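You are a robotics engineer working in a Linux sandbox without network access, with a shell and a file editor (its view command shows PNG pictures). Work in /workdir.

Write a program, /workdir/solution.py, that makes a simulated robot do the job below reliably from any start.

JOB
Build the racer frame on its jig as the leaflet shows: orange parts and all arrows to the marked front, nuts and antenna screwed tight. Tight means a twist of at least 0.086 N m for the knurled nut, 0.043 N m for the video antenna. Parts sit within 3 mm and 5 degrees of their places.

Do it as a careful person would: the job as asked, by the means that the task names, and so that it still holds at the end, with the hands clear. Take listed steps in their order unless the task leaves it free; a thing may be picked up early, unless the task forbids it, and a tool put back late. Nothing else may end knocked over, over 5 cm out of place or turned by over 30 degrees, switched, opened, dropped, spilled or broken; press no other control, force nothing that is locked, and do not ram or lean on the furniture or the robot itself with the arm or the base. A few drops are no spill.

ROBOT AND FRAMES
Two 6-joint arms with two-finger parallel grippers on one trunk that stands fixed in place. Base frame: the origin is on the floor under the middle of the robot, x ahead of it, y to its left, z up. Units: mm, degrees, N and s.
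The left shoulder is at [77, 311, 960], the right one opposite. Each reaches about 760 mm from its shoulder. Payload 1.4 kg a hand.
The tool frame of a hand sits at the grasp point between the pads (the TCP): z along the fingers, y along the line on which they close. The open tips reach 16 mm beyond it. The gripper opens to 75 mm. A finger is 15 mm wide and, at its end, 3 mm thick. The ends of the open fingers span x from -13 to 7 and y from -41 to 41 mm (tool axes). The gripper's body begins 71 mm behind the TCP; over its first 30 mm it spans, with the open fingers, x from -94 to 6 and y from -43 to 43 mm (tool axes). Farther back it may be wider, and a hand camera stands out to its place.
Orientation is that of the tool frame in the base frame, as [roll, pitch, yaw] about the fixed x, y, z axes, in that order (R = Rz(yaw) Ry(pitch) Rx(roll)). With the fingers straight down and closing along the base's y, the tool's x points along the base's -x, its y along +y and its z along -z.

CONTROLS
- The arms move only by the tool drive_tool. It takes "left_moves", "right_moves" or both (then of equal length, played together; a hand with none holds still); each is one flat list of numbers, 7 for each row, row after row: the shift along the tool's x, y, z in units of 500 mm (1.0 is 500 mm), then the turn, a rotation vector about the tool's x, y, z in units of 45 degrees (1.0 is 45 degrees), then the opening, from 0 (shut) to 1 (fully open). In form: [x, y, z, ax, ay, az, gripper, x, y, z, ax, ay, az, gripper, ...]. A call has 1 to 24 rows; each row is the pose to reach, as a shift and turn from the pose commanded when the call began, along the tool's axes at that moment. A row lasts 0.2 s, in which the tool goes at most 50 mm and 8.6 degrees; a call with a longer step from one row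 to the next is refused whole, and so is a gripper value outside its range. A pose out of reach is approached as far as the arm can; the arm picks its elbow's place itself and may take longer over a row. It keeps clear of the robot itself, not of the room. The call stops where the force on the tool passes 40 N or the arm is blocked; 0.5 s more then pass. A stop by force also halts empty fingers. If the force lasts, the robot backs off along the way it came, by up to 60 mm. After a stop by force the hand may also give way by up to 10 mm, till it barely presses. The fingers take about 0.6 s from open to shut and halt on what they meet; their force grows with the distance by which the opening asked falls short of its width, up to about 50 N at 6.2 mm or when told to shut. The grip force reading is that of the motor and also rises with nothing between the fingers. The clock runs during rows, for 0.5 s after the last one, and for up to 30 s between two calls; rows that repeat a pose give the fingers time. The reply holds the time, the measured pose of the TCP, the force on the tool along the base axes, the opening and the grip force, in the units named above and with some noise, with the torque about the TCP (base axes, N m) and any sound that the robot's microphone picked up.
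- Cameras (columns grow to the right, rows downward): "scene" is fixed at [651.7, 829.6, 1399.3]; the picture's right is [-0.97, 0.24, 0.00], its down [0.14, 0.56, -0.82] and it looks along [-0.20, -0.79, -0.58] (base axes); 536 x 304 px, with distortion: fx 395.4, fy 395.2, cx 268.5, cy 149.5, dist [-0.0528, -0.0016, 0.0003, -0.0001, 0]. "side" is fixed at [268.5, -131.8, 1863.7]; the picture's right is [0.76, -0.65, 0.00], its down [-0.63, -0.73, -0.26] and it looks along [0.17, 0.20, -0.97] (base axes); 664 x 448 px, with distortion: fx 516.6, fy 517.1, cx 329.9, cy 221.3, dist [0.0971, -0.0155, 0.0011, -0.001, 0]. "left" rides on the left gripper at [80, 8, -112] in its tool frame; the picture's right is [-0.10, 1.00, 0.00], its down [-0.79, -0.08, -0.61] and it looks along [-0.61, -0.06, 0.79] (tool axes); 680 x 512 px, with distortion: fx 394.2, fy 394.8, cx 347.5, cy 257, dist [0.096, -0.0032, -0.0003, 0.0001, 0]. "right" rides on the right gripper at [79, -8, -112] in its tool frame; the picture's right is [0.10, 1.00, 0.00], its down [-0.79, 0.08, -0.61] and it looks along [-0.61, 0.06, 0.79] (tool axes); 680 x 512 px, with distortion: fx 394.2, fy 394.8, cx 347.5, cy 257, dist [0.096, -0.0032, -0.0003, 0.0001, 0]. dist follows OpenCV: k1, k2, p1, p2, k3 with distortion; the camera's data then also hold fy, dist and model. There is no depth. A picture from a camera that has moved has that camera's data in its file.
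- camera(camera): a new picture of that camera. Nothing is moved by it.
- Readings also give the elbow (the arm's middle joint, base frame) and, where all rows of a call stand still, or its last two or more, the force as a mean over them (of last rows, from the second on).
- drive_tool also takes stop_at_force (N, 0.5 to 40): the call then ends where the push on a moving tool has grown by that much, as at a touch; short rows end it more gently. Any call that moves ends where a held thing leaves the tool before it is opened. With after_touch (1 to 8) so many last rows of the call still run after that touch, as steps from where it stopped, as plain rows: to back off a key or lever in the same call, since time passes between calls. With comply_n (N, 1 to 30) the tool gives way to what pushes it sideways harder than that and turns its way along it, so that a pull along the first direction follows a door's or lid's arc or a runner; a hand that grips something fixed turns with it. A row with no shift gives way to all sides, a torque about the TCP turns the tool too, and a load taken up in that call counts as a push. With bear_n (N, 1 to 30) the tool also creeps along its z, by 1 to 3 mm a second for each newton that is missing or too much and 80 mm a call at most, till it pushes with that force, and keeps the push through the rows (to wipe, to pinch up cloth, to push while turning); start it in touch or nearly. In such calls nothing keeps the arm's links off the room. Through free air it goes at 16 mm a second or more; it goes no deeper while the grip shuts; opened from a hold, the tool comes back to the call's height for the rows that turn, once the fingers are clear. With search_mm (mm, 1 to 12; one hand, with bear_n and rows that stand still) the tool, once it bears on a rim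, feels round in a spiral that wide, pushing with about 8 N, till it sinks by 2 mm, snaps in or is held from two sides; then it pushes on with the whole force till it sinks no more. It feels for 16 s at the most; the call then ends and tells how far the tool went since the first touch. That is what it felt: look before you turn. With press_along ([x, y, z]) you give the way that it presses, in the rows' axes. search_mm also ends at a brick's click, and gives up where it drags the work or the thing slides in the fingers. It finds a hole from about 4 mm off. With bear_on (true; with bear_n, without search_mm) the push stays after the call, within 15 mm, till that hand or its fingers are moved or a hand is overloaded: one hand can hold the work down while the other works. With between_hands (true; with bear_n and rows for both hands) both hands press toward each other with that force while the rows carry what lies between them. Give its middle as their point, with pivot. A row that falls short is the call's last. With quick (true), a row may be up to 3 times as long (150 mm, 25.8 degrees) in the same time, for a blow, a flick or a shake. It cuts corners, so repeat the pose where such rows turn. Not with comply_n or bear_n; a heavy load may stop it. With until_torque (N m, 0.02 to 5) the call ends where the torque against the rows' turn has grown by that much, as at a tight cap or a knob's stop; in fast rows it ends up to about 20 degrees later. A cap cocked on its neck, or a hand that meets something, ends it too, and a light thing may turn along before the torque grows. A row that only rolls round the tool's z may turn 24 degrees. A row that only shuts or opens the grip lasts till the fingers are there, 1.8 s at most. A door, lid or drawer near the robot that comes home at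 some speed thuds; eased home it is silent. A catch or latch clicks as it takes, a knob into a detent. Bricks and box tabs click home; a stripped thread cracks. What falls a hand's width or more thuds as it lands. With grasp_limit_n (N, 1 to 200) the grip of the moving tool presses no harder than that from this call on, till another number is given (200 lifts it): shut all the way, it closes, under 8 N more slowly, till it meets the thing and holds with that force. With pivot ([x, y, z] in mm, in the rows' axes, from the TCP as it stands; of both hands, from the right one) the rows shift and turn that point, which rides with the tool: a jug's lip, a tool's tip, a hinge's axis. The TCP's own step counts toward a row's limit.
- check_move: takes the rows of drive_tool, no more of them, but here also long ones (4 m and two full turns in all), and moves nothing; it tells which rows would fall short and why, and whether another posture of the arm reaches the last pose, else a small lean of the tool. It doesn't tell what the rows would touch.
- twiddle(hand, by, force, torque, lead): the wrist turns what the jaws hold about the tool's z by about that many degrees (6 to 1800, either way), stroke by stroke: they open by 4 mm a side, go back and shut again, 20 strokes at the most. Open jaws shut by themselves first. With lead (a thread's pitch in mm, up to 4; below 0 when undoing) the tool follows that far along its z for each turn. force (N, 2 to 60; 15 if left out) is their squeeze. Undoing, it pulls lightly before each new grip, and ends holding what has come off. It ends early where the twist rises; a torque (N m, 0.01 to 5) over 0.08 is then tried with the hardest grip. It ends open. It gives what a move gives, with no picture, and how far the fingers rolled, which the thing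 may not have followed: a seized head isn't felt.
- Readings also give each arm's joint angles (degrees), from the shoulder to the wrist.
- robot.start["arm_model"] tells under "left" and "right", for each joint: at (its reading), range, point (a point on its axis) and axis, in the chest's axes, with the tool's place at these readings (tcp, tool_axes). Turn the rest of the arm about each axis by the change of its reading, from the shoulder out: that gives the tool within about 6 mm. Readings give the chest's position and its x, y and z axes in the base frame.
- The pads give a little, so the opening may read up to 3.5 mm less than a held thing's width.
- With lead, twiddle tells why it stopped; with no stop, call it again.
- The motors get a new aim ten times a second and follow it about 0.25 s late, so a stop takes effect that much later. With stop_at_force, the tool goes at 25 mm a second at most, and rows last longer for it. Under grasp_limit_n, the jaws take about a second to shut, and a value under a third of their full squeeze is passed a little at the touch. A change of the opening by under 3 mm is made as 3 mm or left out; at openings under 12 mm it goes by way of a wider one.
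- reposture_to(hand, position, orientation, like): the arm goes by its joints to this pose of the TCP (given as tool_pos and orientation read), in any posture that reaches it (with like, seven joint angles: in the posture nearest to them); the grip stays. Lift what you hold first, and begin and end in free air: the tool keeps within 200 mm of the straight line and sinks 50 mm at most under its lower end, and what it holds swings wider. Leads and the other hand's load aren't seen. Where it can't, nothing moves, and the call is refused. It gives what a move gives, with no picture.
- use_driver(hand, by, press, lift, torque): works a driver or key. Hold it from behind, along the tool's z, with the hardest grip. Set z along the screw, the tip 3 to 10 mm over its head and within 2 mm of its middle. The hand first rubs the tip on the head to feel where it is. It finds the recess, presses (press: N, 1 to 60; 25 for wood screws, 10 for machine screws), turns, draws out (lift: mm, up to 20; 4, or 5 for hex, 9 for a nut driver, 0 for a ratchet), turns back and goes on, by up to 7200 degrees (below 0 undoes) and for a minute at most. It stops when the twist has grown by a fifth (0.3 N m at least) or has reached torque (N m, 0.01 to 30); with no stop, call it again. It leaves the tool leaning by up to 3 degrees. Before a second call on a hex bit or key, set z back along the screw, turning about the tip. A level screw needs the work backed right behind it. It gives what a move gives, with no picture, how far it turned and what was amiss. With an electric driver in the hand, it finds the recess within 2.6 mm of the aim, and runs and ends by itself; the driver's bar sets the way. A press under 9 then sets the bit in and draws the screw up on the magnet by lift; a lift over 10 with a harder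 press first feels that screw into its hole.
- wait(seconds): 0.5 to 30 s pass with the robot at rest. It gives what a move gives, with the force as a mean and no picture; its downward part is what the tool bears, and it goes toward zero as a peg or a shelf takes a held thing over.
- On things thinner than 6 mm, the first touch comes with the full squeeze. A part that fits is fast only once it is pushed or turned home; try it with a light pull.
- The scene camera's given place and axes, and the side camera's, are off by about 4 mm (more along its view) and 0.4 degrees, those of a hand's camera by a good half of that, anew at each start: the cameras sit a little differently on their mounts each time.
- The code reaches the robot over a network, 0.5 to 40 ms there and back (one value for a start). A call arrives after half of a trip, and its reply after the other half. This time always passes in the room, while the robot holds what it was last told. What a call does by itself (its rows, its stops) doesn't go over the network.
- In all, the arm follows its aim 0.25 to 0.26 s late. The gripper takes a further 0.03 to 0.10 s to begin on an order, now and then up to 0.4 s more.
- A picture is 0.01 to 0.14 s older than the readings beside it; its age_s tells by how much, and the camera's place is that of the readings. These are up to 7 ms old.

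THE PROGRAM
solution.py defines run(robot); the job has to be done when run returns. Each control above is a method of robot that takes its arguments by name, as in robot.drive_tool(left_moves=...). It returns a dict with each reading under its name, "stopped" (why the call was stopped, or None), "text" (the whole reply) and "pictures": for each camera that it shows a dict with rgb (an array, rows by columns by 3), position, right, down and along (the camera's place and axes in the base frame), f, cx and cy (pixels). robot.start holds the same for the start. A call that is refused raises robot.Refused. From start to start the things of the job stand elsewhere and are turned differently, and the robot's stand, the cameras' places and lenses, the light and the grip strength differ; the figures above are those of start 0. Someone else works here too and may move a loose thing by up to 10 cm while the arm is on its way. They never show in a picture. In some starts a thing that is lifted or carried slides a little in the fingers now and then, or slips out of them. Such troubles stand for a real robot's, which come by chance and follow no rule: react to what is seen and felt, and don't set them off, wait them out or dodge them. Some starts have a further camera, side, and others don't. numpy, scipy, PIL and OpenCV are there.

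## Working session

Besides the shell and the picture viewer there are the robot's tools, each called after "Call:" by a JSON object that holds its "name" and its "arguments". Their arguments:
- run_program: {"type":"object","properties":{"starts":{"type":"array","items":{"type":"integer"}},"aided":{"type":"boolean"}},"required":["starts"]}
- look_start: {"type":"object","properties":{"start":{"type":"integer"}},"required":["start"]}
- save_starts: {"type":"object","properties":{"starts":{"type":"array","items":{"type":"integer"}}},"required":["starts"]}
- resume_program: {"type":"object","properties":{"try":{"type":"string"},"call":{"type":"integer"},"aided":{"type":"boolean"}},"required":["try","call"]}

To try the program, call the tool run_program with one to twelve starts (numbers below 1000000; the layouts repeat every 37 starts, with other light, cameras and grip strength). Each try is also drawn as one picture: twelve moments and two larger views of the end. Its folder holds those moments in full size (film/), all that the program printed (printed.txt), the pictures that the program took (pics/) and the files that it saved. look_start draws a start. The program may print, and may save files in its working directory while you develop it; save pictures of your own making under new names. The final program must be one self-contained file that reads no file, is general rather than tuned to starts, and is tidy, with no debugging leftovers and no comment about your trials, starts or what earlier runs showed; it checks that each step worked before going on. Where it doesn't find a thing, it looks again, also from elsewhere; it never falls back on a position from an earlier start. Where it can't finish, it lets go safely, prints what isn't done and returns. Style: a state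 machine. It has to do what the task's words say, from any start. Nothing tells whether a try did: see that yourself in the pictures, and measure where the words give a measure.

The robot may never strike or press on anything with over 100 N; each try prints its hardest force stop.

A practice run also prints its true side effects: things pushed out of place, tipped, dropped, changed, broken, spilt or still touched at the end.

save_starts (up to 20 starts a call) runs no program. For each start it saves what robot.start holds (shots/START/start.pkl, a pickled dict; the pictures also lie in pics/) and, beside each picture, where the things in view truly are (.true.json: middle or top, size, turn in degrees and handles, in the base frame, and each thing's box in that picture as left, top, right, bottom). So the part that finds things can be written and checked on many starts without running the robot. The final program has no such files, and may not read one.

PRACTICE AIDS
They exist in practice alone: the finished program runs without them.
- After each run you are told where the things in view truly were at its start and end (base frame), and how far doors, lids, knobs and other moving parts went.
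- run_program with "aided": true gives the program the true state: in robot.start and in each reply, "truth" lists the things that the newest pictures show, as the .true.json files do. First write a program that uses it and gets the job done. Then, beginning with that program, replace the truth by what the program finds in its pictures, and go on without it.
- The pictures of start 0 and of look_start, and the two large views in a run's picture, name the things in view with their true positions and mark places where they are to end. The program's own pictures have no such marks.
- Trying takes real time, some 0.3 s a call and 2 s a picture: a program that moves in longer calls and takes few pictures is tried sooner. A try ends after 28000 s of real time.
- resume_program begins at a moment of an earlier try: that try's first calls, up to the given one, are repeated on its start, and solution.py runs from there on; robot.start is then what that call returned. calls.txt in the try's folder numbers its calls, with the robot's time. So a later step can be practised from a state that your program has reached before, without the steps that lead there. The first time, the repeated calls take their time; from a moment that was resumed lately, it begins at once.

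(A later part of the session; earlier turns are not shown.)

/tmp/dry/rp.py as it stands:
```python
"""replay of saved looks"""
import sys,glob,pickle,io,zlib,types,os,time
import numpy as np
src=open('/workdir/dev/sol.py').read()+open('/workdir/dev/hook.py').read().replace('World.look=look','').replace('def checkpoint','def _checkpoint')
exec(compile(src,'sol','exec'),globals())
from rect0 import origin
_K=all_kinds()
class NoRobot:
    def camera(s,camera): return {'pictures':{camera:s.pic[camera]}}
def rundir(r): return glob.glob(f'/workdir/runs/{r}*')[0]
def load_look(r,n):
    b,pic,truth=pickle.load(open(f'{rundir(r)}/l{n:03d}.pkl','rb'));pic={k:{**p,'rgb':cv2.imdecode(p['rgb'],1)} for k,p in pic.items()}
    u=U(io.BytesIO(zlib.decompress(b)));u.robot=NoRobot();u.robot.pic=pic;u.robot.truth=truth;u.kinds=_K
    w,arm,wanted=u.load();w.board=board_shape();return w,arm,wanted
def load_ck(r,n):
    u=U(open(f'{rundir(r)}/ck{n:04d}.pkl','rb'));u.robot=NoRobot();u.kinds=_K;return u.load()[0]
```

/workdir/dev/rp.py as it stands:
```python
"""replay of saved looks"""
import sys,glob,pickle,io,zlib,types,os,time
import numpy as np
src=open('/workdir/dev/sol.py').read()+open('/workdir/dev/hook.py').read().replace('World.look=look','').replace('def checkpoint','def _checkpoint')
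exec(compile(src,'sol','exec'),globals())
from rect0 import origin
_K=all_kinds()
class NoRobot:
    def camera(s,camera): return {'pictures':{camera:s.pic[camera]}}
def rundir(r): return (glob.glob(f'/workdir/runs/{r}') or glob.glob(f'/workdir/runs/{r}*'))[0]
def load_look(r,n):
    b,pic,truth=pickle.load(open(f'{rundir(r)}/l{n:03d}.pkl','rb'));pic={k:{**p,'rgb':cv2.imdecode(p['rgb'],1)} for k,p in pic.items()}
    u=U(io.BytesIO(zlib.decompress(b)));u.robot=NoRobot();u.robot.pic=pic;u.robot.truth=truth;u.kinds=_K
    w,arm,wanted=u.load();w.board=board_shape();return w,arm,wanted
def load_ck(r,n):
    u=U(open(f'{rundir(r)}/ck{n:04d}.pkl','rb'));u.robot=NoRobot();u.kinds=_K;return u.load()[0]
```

```bash
cd /workdir; ls runs | grep ^028; cat dev/note.py; for s in 122 125 129 130 133 134 136 139 141 143 144 146; do echo == $s; grep -h "TROUBLE" runs/028_start$s/printed.txt | cut -c1-110 | awk '{$1=$1};1' | head -40; done
```

```text
028_start122
028_start125
028_start129
028_start130
028_start133
028_start134
028_start136
028_start139
028_start141
028_start143
028_start144
028_start146


np.set_printoptions(precision=2,suppress=True,linewidth=200)
NOTE={'file':None,'t':0,'calls':0}
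def note(*a):
    s=' '.join(f'{x:.2f}' if isinstance(x,float) else str(x) for x in a)
    if NOTE['file']: NOTE['file'].write(f"[{NOTE['calls']} {NOTE['t']:.0f}] {s}\n");NOTE['file'].flush()
    elif NOTE.get('print',1): print(s)
FILM={'n':0,'dir':None}
def film(view,guesses,arm,world):
    if not FILM['dir']: return
    im=cv2.resize(view.rgb[...,::-1],None,fx=1.5,fy=1.5,interpolation=cv2.INTER_CUBIC)
    for g in guesses:
        col=(255,255,0) if g.share>.55 else (0,255,255) if g.share>.36 else (255,0,255)
        for u,w in ((view.project(apply(g.T,g.edges[:,:3]))+.5)*1.5).astype(int):
            if 0<=u<im.shape[1] and 0<=w<im.shape[0]: im[w,u]=col
    im=np.ascontiguousarray(im[::-1,::-1]);cv2.putText(im,f"{FILM['n']} call {NOTE['calls']} {arm.hand}",(3,16),0,.55,(0,255,255))
    cv2.imwrite(f"{FILM['dir']}/f{FILM['n']:03d}.jpg",im,[1,92]);note('  film',FILM['n']);FILM['n']+=1
def checkpoint(builder,state): pass
def tdesc(T):
    y=T[:3,1];yaw=np.degrees(np.arctan2(-y[0],y[1]));f=np.array([np.cos(yaw*DEG),np.sin(yaw*DEG),0]);return f'y{yaw:.0f}t{np.degrees(np.arctan2(T[:3,2]@f,-T[2,2])):.0f}'
def tell_plan(b):
    m,th=b.move,b.move.thing;G=inv(th.T) if th.holder else th.kind.grasps[m.grasp]
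    note('PLAN',th.kind.name,f"cost {m.cost:.1f} {m.arm.hand} G{G[:3,3].round(1)} "+(tdesc(m.tool)+f' open {m.opening}' if m.tool is not None else 'held')+f" > {tdesc(m.place@G)} "+(f"seat rel {m.detail}" if m.station.seat else f"@{m.place[0,3]:.0f},{m.place[1,3]:.0f}"))
def trace(arm,aims): pass
def true_turn(thing,world):
    tr=getattr(world.robot,'truth',None) or [];b=[t for t in tr if t['name']=='top plate']
    if not b: return ''
    ts=[t for t in tr if t['name']==thing.kind.name and norm((np.array(t['centre'])-b[0]['centre']-thing.goal[:3,3])[:2])<12]
    return ' '.join(f"TRUE z{t['centre'][2]:.0f} y{t['yaw']:.0f} t{t['tilt']}" for t in ts)+' arms '+' '.join(f"{wrap(4*t['yaw']-180)/4:.0f}" for t in tr if 'motor' in t['name'])
== 122
== 125
== 129
== 130
== 133
== 134
== 136
== 139
== 141
== 143
== 144
== 146
```

```bash
cd /workdir; cat dev/km2.py; cat dev/km0.py; cat dev/an_end.py
```

```text
from km1 import *
np.set_printoptions(precision=1,suppress=True,linewidth=200)
r,hand=sys.argv[1:3];xs=data(r,hand);p,b=fit(xs,M['base'],6)
print('stand',p[:3],p[3:6]/DEG,'hand',p[6:9],p[9:12]/DEG,'off',p[12:18]/DEG,'flex',p[18:]/DEG)
for x,e in zip(xs,b):
    if len(sys.argv)>3 and norm(e)<float(sys.argv[3]): continue
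    J=forward(x['q'])[1];dq=np.linalg.solve(J,e/W)/DEG
    print(x['n'],'q',(x['q']/DEG).round().astype(int),'res',e[:3],e[3:]/250/DEG,'dq',dq,'innov %.1f'%norm(W*twist(inv(x['before'])@x['T'])),(x['held'] or '')[:5])
from rp import *
import rp;_K=rp._K;NOTE["print"]=0
out={}
for d in sorted(glob.glob('/workdir/runs/02[78]_start*')):
    r=os.path.basename(d);fs=sorted(glob.glob(d+'/l[0-9]*.pkl'),key=lambda f:int(os.path.basename(f)[1:-4]));prev=None;rows=[]
    for f in fs[:330]:
        b,pic,truth=pickle.load(open(f,'rb'));u=U(io.BytesIO(zlib.decompress(b)));u.robot=NoRobot();u.kinds=_K
        w,arms,wanted=u.load()
        if prev:
            for hand,read,before,n,held in prev:
                a=[x for x in w.arms if x.hand==hand][0]
                T,J=a.model(read);rows.append(dict(hand=hand,read=read,T=T,before=before,n=n,cov=J@a.cov@J.T,stand=a.stand,held=held,aim=prevaim[hand]))
        prev=[(a.hand,a.read,a.true(a.read),int(os.path.basename(f)[1:-4]),a.held.kind.name if a.held else None) for a in arms];prevaim={a.hand:a.aim for a in arms}
    out[r]=rows;print(r,len(rows),flush=True)
pickle.dump(out,open('km.pkl','wb'))
import sys,re,glob
for d in sorted(glob.glob(f'/workdir/runs/{sys.argv[1]}_start*')):
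    out=[];y0=None;done=True
    for l in open(d+'/log.txt'):
        if 'first turn' in l: first=min(150,-float(l.split()[-1]));y0=None;done=False;st=[]
        m=re.search(r'TRUE z(\d+) y(-?\d+)',l)
        if m and not done:
            if y0 is None: y0=int(m[2])+first
            if 'tighten' in l: st.append(('T' if 'True' in l else 'F')+str(int((int(m[2])-y0+180)%360-180)))
        if 'NOTE screwed' in l and not done: out.append(','.join(st[-3:]));done=True
    print(d[-8:],' | '.join(out))
```

```bash
cd /workdir; for s in 122 125 129 130 133 134 136 139 141 143 144 146; do echo == $s; grep -h "TROUBLE" runs/028_start$s/log.txt | cut -c1-110 | awk '{$1=$1};1' | sed 's/TROUBLE //' | awk '{k=$0; sub(/^\[[0-9]+ [0-9]+\] /,"",k); if(k==p){n++} else {if(p!="")print f, "x" n; f=$0; n=1}; p=k} END{if(p!="")print f, "x" n}'; done
```

```text
== 122
[1135 1791] the frame is not seen in its jig x10
== 125
[1038 1586] the frame is not seen in its jig x10
== 129
[1055 1611] the fingers lost the knurled nut x1
[1148 1722] the frame is not seen in its jig x10
== 130
[201 237] the orange motor arm does not go onto its pins x1
[501 602] the hand was stopped on its way x1
== 133
[1129 1729] the frame is not seen in its jig x10
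== 134
[589 697] the fingers lost the knurled nut x3
[960 1457] the hand ran into something x1
[1046 1595] the fingers lost the video antenna x1
== 136
[252 340] the orange motor arm does not sit on its pins x1
[917 1355] the fingers lost the knurled nut x8
== 139
[79 115] the hand was stopped on its way x1
[1063 1596] the frame is not seen in its jig x10
== 141
[31 65] the hand was stopped on its way x1
== 143
== 144
[577 690] the fingers lost the knurled nut x1
[652 830] the frame is not seen in its jig x1
[786 1050] the fingers lost the knurled nut x4
[978 1411] the frame is not seen in its jig x12
== 146
```

```bash
cd /workdir; awk -F'[][ ]' '$2>=880 && $2<=945' runs/028_start136/log.txt | grep -v "film\|^.*look " | cut -c1-220 | head -120
```

```text
[880 1256]   off [-0.44  0.49 -3.84] [0.23 0.09 0.5 ] worst 0.66 trim [-1.52  0.55 -1.48  0.21  0.26  0.46] F [-0.6 -1.  -0.1]
[880 1256]   stroke open 13.20 27.80 T [-0.08  0.01  0.05] F [-0.6 -1.  -0.1] turned 145 
[881 1259]   off [-0.64  0.93 -2.5 ] [0.18 0.24 0.24] worst 1.13 trim [-1.52  0.55 -1.48  0.21  0.26  0.46] F [ 3.9  3.3 -0.5]
[882 1260]   off [-1.7   0.4  -3.69] [0.14 0.42 0.08] worst 1.75 trim [-1.29  0.19 -0.48  0.14  0.16  0.36] F [0.8 0.4 0.6]
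[883 1261]   off [-1.42 -1.39 -2.05] [0.02 0.5  0.  ] worst 1.99 trim [-0.19 -0.08  2.09  0.05 -0.09  0.31] F [-2.9 -2.8 -0.8]
[884 1262]   off [2.21 1.35 4.7 ] [ 0.1  -0.37  0.11] worst 2.59 trim [ 0.71  0.89  3.52  0.04 -0.38  0.31] F [ 0.4 -0.9  0.3]
[885 1263]   off [-2.39 -1.14 -4.63] [-0.37  0.41  0.1 ] worst 2.65 trim [-0.79 -0.05  0.23 -0.03 -0.16  0.25] F [ 1.2 -0.1  0.5]
[886 1263]   height 2.39 left 1205 [-0.1  -0.1  -0.01 -0.24 -0.07 -1.05] frame [ 0.08 -0.42 -0.14 -0.27 -0.08  0.07] 0.66 0.89 TRUE z801 y-24 t0 arms 0 -1 -1 1
[887 1267]   off [-0.39  0.67 -2.11] [ 0.11 -0.22  0.46] worst 0.77 trim [-1.29  0.19 -0.48  0.14  0.16  0.36] F [2.1 2.2 0. ]
[887 1267]   stroke open 13.20 27.90 T [-0.06  0.05  0.03] F [2.1 2.2 0. ] turned 145 
[888 1270]   off [-1.08 -0.49 -1.71] [-0.2   0.07 -0.05] worst 1.19 trim [-1.29  0.19 -0.48  0.14  0.16  0.36] F [-3.3 -2.  -0.3]
[889 1274]   off [-0.34 -0.36 -1.01] [-0.18  0.19  0.36] worst 0.49 trim [-0.87  0.36  0.2   0.21  0.14  0.38] F [-3.7 -2.4 -1. ]
[889 1274]   stroke open 12.90 27.50 T [ 0.05 -0.09 -0.03] F [-3.7 -2.4 -1. ] turned 145 
[890 1278]   off [ 0.12 -1.22 -1.13] [ 0.04 -0.07 -0.19] worst 1.23 trim [-0.87  0.36  0.2   0.21  0.14  0.38] F [1.2 0.1 0.3]
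[891 1282]   off [-0.95  1.05 -1.54] [-0.04  0.2   0.58] worst 1.42 trim [-0.92  0.85  0.64  0.19  0.17  0.46] F [-1.  -1.8 -0.2]
[891 1282]   stroke open 13.20 27.40 T [ 0.03 -0.02  0.01] F [-1.  -1.8 -0.2] turned 145 
[892 1285]   off [0.35 0.25 0.83] [ 0.23 -0.02  0.21] worst 0.43 trim [-0.92  0.85  0.64  0.19  0.17  0.46] F [3.3 2.  0.8]
[893 1285]   height 1.47 left 770 [-0.14 -0.12 -0.06 -0.23 -0.04  1.9 ] frame [ 0.05 -0.4  -0.16 -0.27 -0.07  0.09] 0.65 0.84 TRUE z800 y-68 t0 arms 0 -1 -1 1
[894 1289]   off [-0.46  0.98  1.8 ] [-0.07 -0.24  0.57] worst 1.08 trim [-1.07  0.77  0.31  0.1   0.18  0.37] F [-4.6 -3.3  0.2]
[894 1289]   stroke open 12.90 27.30 T [ 0.06 -0.07  0.03] F [-4.6 -3.3  0.2] turned 145 
[895 1293]   off [ 1.25 -0.97  0.52] [ 0.02 -0.19 -0.18] worst 1.58 trim [-1.07  0.77  0.31  0.1   0.18  0.37] F [3.7 2.7 1.1]
[896 1297]   off [-0.13  1.17  2.59] [-0.21 -0.25  0.45] worst 1.17 trim [-1.56  1.15  0.09  0.09  0.26  0.45] F [3.8 2.3 1.1]
[896 1297]   stroke open 12.90 26.70 T [-0.04  0.07  0.01] F [3.8 2.3 1.1] turned 145 
[897 1300]   off [-0.94  0.84  0.57] [0.06 0.52 0.17] worst 1.27 trim [-1.56  1.15  0.09  0.09  0.26  0.45] F [-0.9 -0.7  0.2]
[898 1305]   off [ 0.29 -0.76 -1.7 ] [-0.49 -0.4   0.34] worst 0.81 trim [-1.24  0.81 -0.14  0.07  0.06  0.38] F [-3.6 -0.9  0.4]
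[898 1305]   stroke open 12.90 26.70 T [-0.04  0.   -0.01] F [-3.6 -0.9  0.4] turned 145 
[899 1308]   off [0.37 0.61 1.07] [ 0.03 -0.29 -0.1 ] worst 0.72 trim [-1.24  0.81 -0.14  0.07  0.06  0.38] F [ 0.5  0.6 -0.7]
[900 1308]   height 0.78 left 335 [-0.08 -0.02  0.11 -0.2  -0.08  1.68] frame [ 0.04 -0.38 -0.16 -0.27 -0.07  0.12] 0.67 0.89 TRUE z800 y-114 t0 arms 0 -1 -1 1
[901 1312]   off [ 0.07 -0.39  1.39] [-0.35 -0.1   0.55] worst 0.40 trim [-1.37  0.57 -0.57  0.05  0.17  0.42] F [-4.5 -1.5 -0.1]
[901 1312]   stroke open 12.90 27.90 T [ 0.02 -0.09 -0.01] F [-4.5 -1.5 -0.1] turned 145 
[902 1316]   off [-0.83 -0.12 -1.34] [0.13 0.13 0.22] worst 0.84 trim [-1.37  0.57 -0.57  0.05  0.17  0.42] F [ 3.   2.  -0.1]
[903 1318]   off [ 0.3   0.15 -1.54] [-0.26 -0.1   0.46] worst 0.34 trim [-1.06  0.62 -0.04 -0.    0.12  0.33] F [-0.1  1.3  0.4]
[903 1318]   stroke open 12.90 27.40 T [-0.04  0.04  0.01] F [-0.1  1.3  0.4] turned 40 
[904 1320]   off [0.56 0.79 1.34] [-0.   -0.19  0.15] worst 0.97 trim [-1.06  0.62 -0.04 -0.    0.12  0.33] F [3.8 1.  0.6]
[905 1325]   off [-2.07 -0.01 -2.3 ] [-0.29  0.46  0.79] worst 2.07 trim [-1.27  0.3  -0.58 -0.    0.2   0.27] F [ 0.1 -1.   0.2]
[905 1325]   stroke open 12.90 34.10 T [0.09 0.02 0.03] F [ 0.1 -1.   0.2] turned 100 
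[906 1328]   off [ 0.25 -0.57  0.57] [-0.19 -0.24  0.05] worst 0.62 trim [-1.27  0.3  -0.58 -0.    0.2   0.27] F [-3.7 -2.6 -0.2]
[907 1328]   height 0.30 left 50 [-0.14 -0.02  0.2  -0.24 -0.07  1.49] frame [ 0.01 -0.36 -0.16 -0.27 -0.06  0.13] 0.65 0.90 TRUE z799 y-21 t0 arms 0 -1 -1 1
[907 1328] NOTE tighten False after 100 TRUE z799 y-21 t0 arms 0 -1 -1 1
[908 1333]   off [-0.72 -0.91  1.36] [-0.21  0.28  0.56] worst 1.17 trim [-1.36  0.5  -0.81  0.07  0.3   0.25] F [-2.3 -2.2  1.1]
[908 1333]   stroke open 12.90 35.00 T [ 0.04 -0.01  0.02] F [-2.3 -2.2  1.1] turned 100 
[909 1336]   off [-0.66  1.13 -0.03] [ 0.22  0.11 -0.13] worst 1.31 trim [-1.36  0.5  -0.81  0.07  0.3   0.25] F [1.8 1.3 0.2]
[910 1336]   height 0.14 left 0 [ 0.04  0.02  0.14 -0.23 -0.09  1.43] frame [-0.   -0.34 -0.15 -0.27 -0.05  0.13] 0.67 0.89 TRUE z799 y-112 t0 arms 0 -1 -1 1
[910 1336] NOTE tighten False after 100 TRUE z799 y-112 t0 arms 0 -1 -1 1
[911 1344]   off [-0.2  -0.1  -0.63] [-0.18  0.04  1.46] worst 0.22 trim [-1.11  0.06 -0.81 -0.01  0.26  0.3 ] F [ 0.6 -0.4  0.9]
[911 1344]   stroke open 12.90 33.70 T [-0.04  0.    0.07] F [ 0.6 -0.4  0.9] turned 100 
[912 1346]   off [-0.18  0.05 -0.07] [0.04 0.31 0.01] worst 0.19 trim [-1.11  0.06 -0.81 -0.01  0.26  0.3 ] F [-3.7 -0.5 -0.1]
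[913 1346]   height -0.08 left 0 [-0.03 -0.11 -0.08 -0.25 -0.05 -1.14] frame [-0.02 -0.34 -0.16 -0.27 -0.04  0.13] 0.65 0.90 TRUE z799 y161 t0 arms 0 -1 -1 1
[913 1346] NOTE tighten False after 100 TRUE z799 y161 t0 arms 0 -1 -1 1
[914 1350]   REPLY drive_tool stopped in row 7 (right hand): the torque grew by the amount asked; the commanded pose is now the measured one
[914 1350] stopped right stopped in row 7 (right hand): the torque grew by the amount asked; the commanded pose is now the measured one [-0.76  3.01 -2.4  -0.3  -0.01 -1.44]
[914 1350]   stroke open 12.90 36.90 T [ 0.04 -0.02 -0.01] F [-0.2  0.4 -1.2] turned 15.32 stopped in row 7 (right hand): the torque grew by the amount asked; the commanded pose is now the measured one
[915 1351]   off [-1.69  0.71 -0.28] [-0.2   0.    0.71] worst 1.83 trim [-1.08  0.04 -0.78 -0.03  0.14  0.3 ] F [0.2 1.1 0.1]
[916 1351]   height 0.03 left 0 [-0.05 -0.07  0.03 -0.28 -0.09  1.23] frame [-0.03 -0.34 -0.15 -0.28 -0.04  0.13] 0.66 0.85 TRUE z799 y153 t0 arms 0 -1 -1 1
[916 1351] NOTE tighten True after 15.32 TRUE z799 y153 t0 arms 0 -1 -1 1
[917 1355]   REPLY drive_tool stopped in row 9 (right hand): the held thing left the tool; the commanded pose is now the measured one
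[917 1355] stopped right stopped in row 9 (right hand): the held thing left the tool; the commanded pose is now the measured one [-6.34 11.71 -1.67 -0.24 -0.05 -1.13]
[917 1355]   stroke open 0.00 0.10 T [ 0.03 -0.02  0.04] F [-0.1 -0.2 -0.3] turned 33.68 stopped in row 9 (right hand): the held thing left the tool; the commanded pose is now the measured one
[917 1355] TROUBLE the fingers lost the knurled nut
[917 1355] STATE recover wall 4092 cpu 202
[920 1358] STATE choose wall 4094 cpu 203
[920 1358] TRUTH bottom 0.9,-0.5,-0.1,-0d; orange 3.1,-3.0,-0.1,0d; orange 2.5,1.6,-0.3,0d; blue m -3.2,1.6,0.1,-1d; blue m -1.7,-1.6,-0.4,0d; arm cl -0.1,-0.7,-0.1,-1d; top pl 0.8,-0.3,-0.2,0d; speed  0.9,1.0,-0.0,-0d; 
[920 1358] STATE screw wall 4094 cpu 203
[920 1358] NOTE sweep right y105t12 105 -50
[920 1358]   route right to [-27.67  27.12  87.74] spare 0.00 height 109.44 rows 26
[922 1366]   off [-2.11 -0.23  1.04] [-0.07  0.57  0.25] worst 2.12 trim [-0.41 -0.26 -0.68  0.05  0.14  0.01] F [ 0.6 -0.1  0.4]
[923 1366]   height 0.08 left 0 [-0.25 -0.05  0.08  0.03  0.02  1.2 ] frame [ 0.19 -0.57 -0.19 -0.13 -0.15 -0.08] 0.71 0.80 TRUE z799 y153 t0 arms 0 -1 -1 1
[925 1369]   height 0.08 left 0 [-0.11 -0.15  0.08 -0.18 -0.1  -1.37] frame [ 0.07 -0.51 -0.16 -0.16 -0.11 -0.03] 0.68 0.84 TRUE z799 y153 t0 arms 0 -1 -1 1
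[926 1371]   off [-1.14 -1.84 -1.77] [-0.41  0.5  -0.05] worst 2.16 trim [-0.19  1.14 -1.18  0.2  -0.01  0.01] F [0.6 0.5 0. ]
[927 1372]   off [-1.13 -0.59 -2.82] [-0.04  0.3  -0.12] worst 1.27 trim [ 0.51  2.34  0.05  0.44 -0.3   0.04] F [ 1.4 -0.4 -0.8]
[928 1373]   off [-0.79 -0.16 -1.53] [ 0.01  0.12 -0.06] worst 0.81 trim [ 1.23  2.74  2.01  0.46 -0.48  0.11] F [ 1.1 -0.1 -0.1]
[929 1374]   off [0.18 1.12 2.15] [ 0.1  -0.16 -0.03] worst 1.13 trim [ 1.75  2.84  3.07  0.45 -0.54  0.14] F [-2.5 -1.5 -0.8]
[930 1378]   REPLY drive_tool stopped in row 10 (right hand): the held thing left the tool; the commanded pose is now the measured one
[930 1378] stopped right stopped in row 10 (right hand): the held thing left the tool; the commanded pose is now the measured one [-5.98  8.27 -2.03 -0.22 -0.04 -1.02]
[930 1378]   stroke open 0.00 43.30 T [0.04 0.02 0.05] F [0.6 1.7 1.3] turned 40.37 stopped in row 10 (right hand): the held thing left the tool; the commanded pose is now the measured one
[930 1378] TROUBLE the fingers lost the knurled nut
[930 1378] STATE recover wall 4128 cpu 205
[933 1381] STATE choose wall 4132 cpu 205
[933 1381] TRUTH bottom 0.9,0.8,-0.2,-0d; orange 2.7,-1.9,-0.3,1d; orange 2.5,1.9,-0.1,1d; blue m -3.3,1.9,0.2,-1d; blue m -1.8,-1.3,-0.7,0d; arm cl -0.1,-0.5,-0.1,-1d; top pl 0.7,0.1,-0.3,0d; speed  -0.2,1.1,-0.1,-0d; f
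[933 1381] STATE screw wall 4132 cpu 205
[933 1381] NOTE sweep right y110t12 110 -45
[933 1381]   route right to [-27.72  27.46  87.6 ] spare 0.00 height 113.63 rows 25
[935 1388]   off [-0.52  1.77  1.91] [ 0.5  -0.01  0.15] worst 1.84 trim [-0.19  1.14 -1.18  0.2  -0.01  0.01] F [-0.3 -0.5  0.7]
[936 1388]   height 0.00 left 0 [-0.25  0.03  0.    0.05 -0.14 -1.36] frame [ 0.07 -0.53 -0.14 -0.21 -0.16 -0.04] 0.69 0.83 TRUE z799 y153 t0 arms 0 -1 -1 1
[938 1392]   height 0.18 left 0 [-0.02 -0.07  0.18 -0.18 -0.09  0.35] frame [-0.01 -0.52 -0.13 -0.25 -0.16 -0.07] 0.67 0.89 TRUE z799 y153 t0 arms 0 -1 -1 1
[939 1394]   off [-1.72 -1.11 -2.29] [-0.19  0.27 -0.01] worst 2.05 trim [-0.81  0.35 -1.52  0.    0.03  0.17] F [3.9 2.2 1. ]
[940 1394]   off [1.52 1.26 2.55] [ 0.12 -0.22  0.06] worst 1.97 trim [ 0.33  1.09  0.08  0.11 -0.13  0.18] F [-0.1 -0.3 -0.3]
[941 1395]   off [-0.58 -0.5  -2.81] [-0.12  0.1   0.05] worst 0.76 trim [-0.7   0.22 -1.71  0.04  0.    0.14] F [1.  0.5 0.5]
[942 1396]   off [-1.22 -1.4  -2.19] [-0.19  0.28 -0.01] worst 1.86 trim [-0.33  0.54  0.24  0.11 -0.05  0.12] F [-0.2  0.1 -0.4]
[943 1400]   REPLY drive_tool stopped in row 9 (right hand): the torque grew by the amount asked; the commanded pose is now the measured one
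[943 1400] stopped right stopped in row 9 (right hand): the torque grew by the amount asked; the commanded pose is now the measured one [-1.79  4.08  0.34 -0.26 -0.02 -1.19]
[943 1400]   stroke open 12.90 29.70 T [ 0.03  0.   -0.02] F [-1.  -1.  -0.5] turned 29.95 stopped in row 9 (right hand): the torque grew by the amount asked; the commanded pose is now the measured one
[944 1401]   off [-0.55 -1.35 -2.48] [-0.32 -0.2  -0.4 ] worst 1.46 trim [-0.81  0.35 -1.52  0.    0.03  0.17] F [0.1 0.5 0.1]
[945 1402]   off [-1.4  -1.4  -1.99] [-0.11  0.09 -0.05] worst 1.98 trim [-0.58  0.86 -0.53  0.13  0.11  0.33] F [-0.3  0.1 -0.5]
```

```bash
cd /workdir; awk -F'[][ ]' '$2>=945 && $2<=1050' runs/028_start136/log.txt | grep "stroke open\|TROUBLE\|tighten\|sweep\|screwed\|height" | cut -c1-170 | head -70; sed -n 1,199p src/20_models.py | grep -n -A14 "def nut_shape\|def antenna_shape"
```

```text
[948 1404]   height 0.05 left 0 [ 0.11  0.02  0.05 -0.2  -0.07  0.31] frame [-0.04 -0.5  -0.11 -0.25 -0.1  -0.15] 0.70 0.89 TRUE z799 y152 t0 arms -1 -1 -1 1
[948 1404] NOTE tighten True after 29.95 TRUE z799 y152 t0 arms -1 -1 -1 1
[949 1409]   stroke open 0.00 1.20 T [-0.02 -0.01 -0.01] F [-2.7 -0.7 -0.3] turned 46.05 stopped in row 11 (right hand): the held thing left the tool; the commanded pose 
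[949 1409] TROUBLE the fingers lost the knurled nut
[952 1412] NOTE sweep right y110t12 110 -55
[952 1412]   route right to [-27.85  27.15  87.6 ] spare 0.00 height 116.47 rows 28
[955 1420]   height 0.13 left 0 [-0.26 -0.06  0.13 -0.02  0.12 -2.15] frame [ 0.15 -0.6  -0.2  -0.17 -0.21 -0.1 ] 0.71 0.82 TRUE z799 y152 t0 arms 0 -1 -1 1
[957 1424]   height 0.13 left 0 [-0.12 -0.08  0.13 -0.18 -0.07  0.13] frame [ 0.11 -0.57 -0.2  -0.18 -0.2  -0.07] 0.67 0.92 TRUE z799 y152 t0 arms 0 -1 -1 1
[961 1432]   stroke open 0.00 0.20 T [0.02 0.01 0.  ] F [-0.5 -0.1 -0.6] turned 48.76 stopped in row 11 (right hand): the held thing left the tool; the commanded pose is 
[961 1432] TROUBLE the fingers lost the knurled nut
[964 1435] NOTE sweep right y110t12 110 -50
[964 1435]   route right to [-27.67  27.11  87.73] spare 0.00 height 115.52 rows 26
[967 1443]   height 0.02 left 0 [-0.26 -0.05  0.02 -0.02  0.04  1.69] frame [ 0.13 -0.58 -0.21 -0.14 -0.14 -0.1 ] 0.72 0.82 TRUE z799 y151 t0 arms 0 -1 -1 1
[969 1447]   height 0.02 left 0 [-0.1  -0.08  0.02 -0.12 -0.16  0.38] frame [ 0.03 -0.53 -0.16 -0.12 -0.08 -0.08] 0.70 0.90 TRUE z799 y151 t0 arms 0 -1 -1 1
[972 1454]   stroke open 0.00 0.00 T [-0.03  0.03 -0.03] F [-0.7  1.4  0.7] turned 51.66 stopped in row 11 (right hand): the held thing left the tool; the commanded pose 
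[972 1454] TROUBLE the fingers lost the knurled nut
[975 1457] NOTE sweep right y110t12 110 -45
[975 1457]   route right to [-27.7   27.28  87.84] spare 0.00 height 112.66 rows 24
[978 1465]   height 0.01 left 0 [-0.27  0.09  0.01  0.04 -0.13 -0.46] frame [ 0.02 -0.67 -0.06 -0.18 -0.05  0.02] 0.69 0.87 TRUE z799 y150 t0 arms 0 -1 -1 1
[980 1469]   height 0.18 left 0 [-0.06 -0.11  0.18 -0.16 -0.08  0.4 ] frame [-0.01 -0.66 -0.05 -0.25 -0.06  0.01] 0.66 0.90 TRUE z799 y150 t0 arms 0 -1 -1 1
[982 1475]   stroke open 0.00 1.50 T [ 0.   -0.02  0.  ] F [-0.6 -0.3 -0.7] turned 42.94 stopped in row 10 (right hand): the held thing left the tool; the commanded pose 
[982 1475] TROUBLE the fingers lost the knurled nut
[985 1478] NOTE sweep right y110t12 110 -55
[985 1478]   route right to [-27.73  26.94  87.62] spare 0.00 height 114.09 rows 27
[988 1486]   height 0.01 left 0 [-0.22 -0.1   0.01 -0.01  0.09 -3.71] frame [ 0.13 -0.69 -0.31 -0.24 -0.13 -0.09] 0.70 0.84 TRUE z799 y150 t0 arms 0 -1 -1 2
[990 1490]   height 0.07 left 0 [-0.1  -0.1   0.07 -0.1  -0.13 -0.02] frame [ 0.02 -0.55 -0.2  -0.19 -0.09 -0.05] 0.68 0.86 TRUE z799 y150 t0 arms 0 -1 -1 2
[992 1496]   stroke open 0.00 0.10 T [ 0.   -0.01  0.  ] F [-3.7 -0.7  0.9] turned 50.22 stopped in row 11 (right hand): the held thing left the tool; the commanded pose 
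[992 1496] TROUBLE the fingers lost the knurled nut
[995 1499] NOTE sweep right y110t12 110 -45
[995 1499]   route right to [-27.65  27.33  87.77] spare 0.00 height 106.88 rows 24
[998 1506]   height 0.03 left 0 [-0.29  0.02  0.03  0.04 -0.14  0.21] frame [ 0.11 -0.59 -0.1  -0.23 -0.07 -0.01] 0.69 0.83 TRUE z799 y149 t0 arms 0 -1 -1 2
[1000 1510]   height 0.18 left 0 [-0.06 -0.1   0.18 -0.16 -0.08 -0.02] frame [ 0.06 -0.56 -0.08 -0.28 -0.08 -0.  ] 0.68 0.87 TRUE z799 y149 t0 arms 0 -1 -1 2
[1004 1518]   stroke open 0.00 1.90 T [0.05 0.   0.  ] F [ 2.   0.8 -0.6] turned 45.51 stopped in row 11 (right hand): the held thing left the tool; the commanded pose is
[1004 1518] TROUBLE the fingers lost the knurled nut
[1007 1521] NOTE sweep right y115t12 115 -50
[1007 1521]   route right to [-27.81  27.17  87.65] spare 0.00 height 113.33 rows 26
[1010 1529]   height 0.11 left 0 [-0.33 -0.07  0.11  0.04 -0.06  1.68] frame [ 0.13 -0.59 -0.22 -0.18 -0.18 -0.07] 0.72 0.83 TRUE z799 y148 t0 arms 0 -1 -1 1
[1012 1532]   height 0.08 left 0 [-0.08 -0.08  0.08 -0.13 -0.17 -1.16] frame [ 0.09 -0.55 -0.18 -0.17 -0.18 -0.06] 0.69 0.87 TRUE z799 y148 t0 arms 0 -1 -1 1
[1015 1537]   stroke open 13.50 36.20 T [0.01 0.02 0.03] F [0.3 0.4 0.7] turned 0.80 stopped in row 4 (right hand): the torque grew by the amount asked; the commanded pos
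[1017 1538]   height -0.05 left 0 [ 0.14  0.04 -0.05 -0.18 -0.12  1.62] frame [ 0.08 -0.57 -0.17 -0.17 -0.14 -0.1 ] 0.69 0.91 TRUE z799 y146 t0 arms -1 -1 -1 1
[1017 1538] NOTE tighten True after 0.80 TRUE z799 y146 t0 arms -1 -1 -1 1
[1018 1542]   stroke open 13.50 36.70 T [ 0.02  0.01 -0.01] F [-1.  -1.   0.4] turned 22.10 stopped in row 9 (right hand): the torque grew by the amount asked; the comman
[1020 1544]   height 0.26 left 0 [-0.08 -0.02  0.26 -0.19 -0.13  0.16] frame [ 0.02 -0.53 -0.13 -0.18 -0.12 -0.12] 0.71 0.88 TRUE z799 y125 t0 arms -1 -1 -1 1
[1020 1544] NOTE tighten True after 22.10 TRUE z799 y125 t0 arms -1 -1 -1 1
[1021 1547]   stroke open 12.90 32.10 T [ 0.   -0.02  0.02] F [-1.6 -0.6 -1.1] turned 14.65 stopped in row 7 (right hand): the torque grew by the amount asked; the comman
[1023 1548]   height 0.00 left 0 [-0.01 -0.03  0.   -0.18 -0.13  1.5 ] frame [ 0.03 -0.48 -0.11 -0.14 -0.11 -0.1 ] 0.70 0.87 TRUE z799 y125 t0 arms 0 -1 -1 2
[1023 1548] NOTE tighten True after 14.65 TRUE z799 y125 t0 arms 0 -1 -1 2
[1024 1548]   height 0.19 left 0 [ 0.04  0.07  0.19 -0.19 -0.15  1.77] frame [ 0.02 -0.45 -0.09 -0.11 -0.08 -0.09] 0.70 0.87 TRUE z799 y125 t0 arms 0 -1 -1 2
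[1025 1550] NOTE screwed True 0.19 2392.83
[1025 1550]   route right to [-146.05  -82.65   58.41] spare 0.00 height 98.62 rows 18
[1034 1564]   route right to [-29.82 -29.22  91.65] spare 0.00 height 106.65 rows 15
[1035 1568]   route left to [-130.64   76.43  158.13] spare 8.00 height None rows 19
128:def nut_shape():
129-    s = Shape(1)
130-    r, rim, bevel, top = 7.58, 6.82, 0.93, 10.07
131-    s.lathe([(rim, 0), (r, bevel), (r, top - bevel), (rim, top)], PURPLE)
132-    for face in (np.eye(4), shift(z=top) @ turn(x=180)):
133-        s.line(circle(1.96, 12), top, face, 0.5)
134-        s.line(circle(6.9), top, face)
135-    return s
136-
137-
138-def motor_shape(colour):
139-    """A motor arm along +x, with the motor's axis at the origin."""
140-    s = Shape(1.5)
141-    outline = softened(mirrored([(16.4, 4.88), (6.94, 12.24), (-11.81, 11.4), (-22.11, 6.02), (-35.35, 6.18), (-92.41, 6.26), (-97.59, 5.46), (-99.29, 2.17)]))
142-    s.prism(outline, 0, 5, convex=False)
--
193:def antenna_shape():
194-    s = Shape(1.2)
195-    foot, neck, stem, cap = 10.07, 33.94, 2.38, 8.28
196-    s.prism(circle(6.92, 6), 0, foot, GOLD)
197-    s.lathe([(stem, foot), (stem, neck)], GREY, n=12)
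198-    s.lathe([(2.68, neck), (cap, 39.55), (cap, 51.06), (6.78, 54.03)], RED)
199-    return s
```

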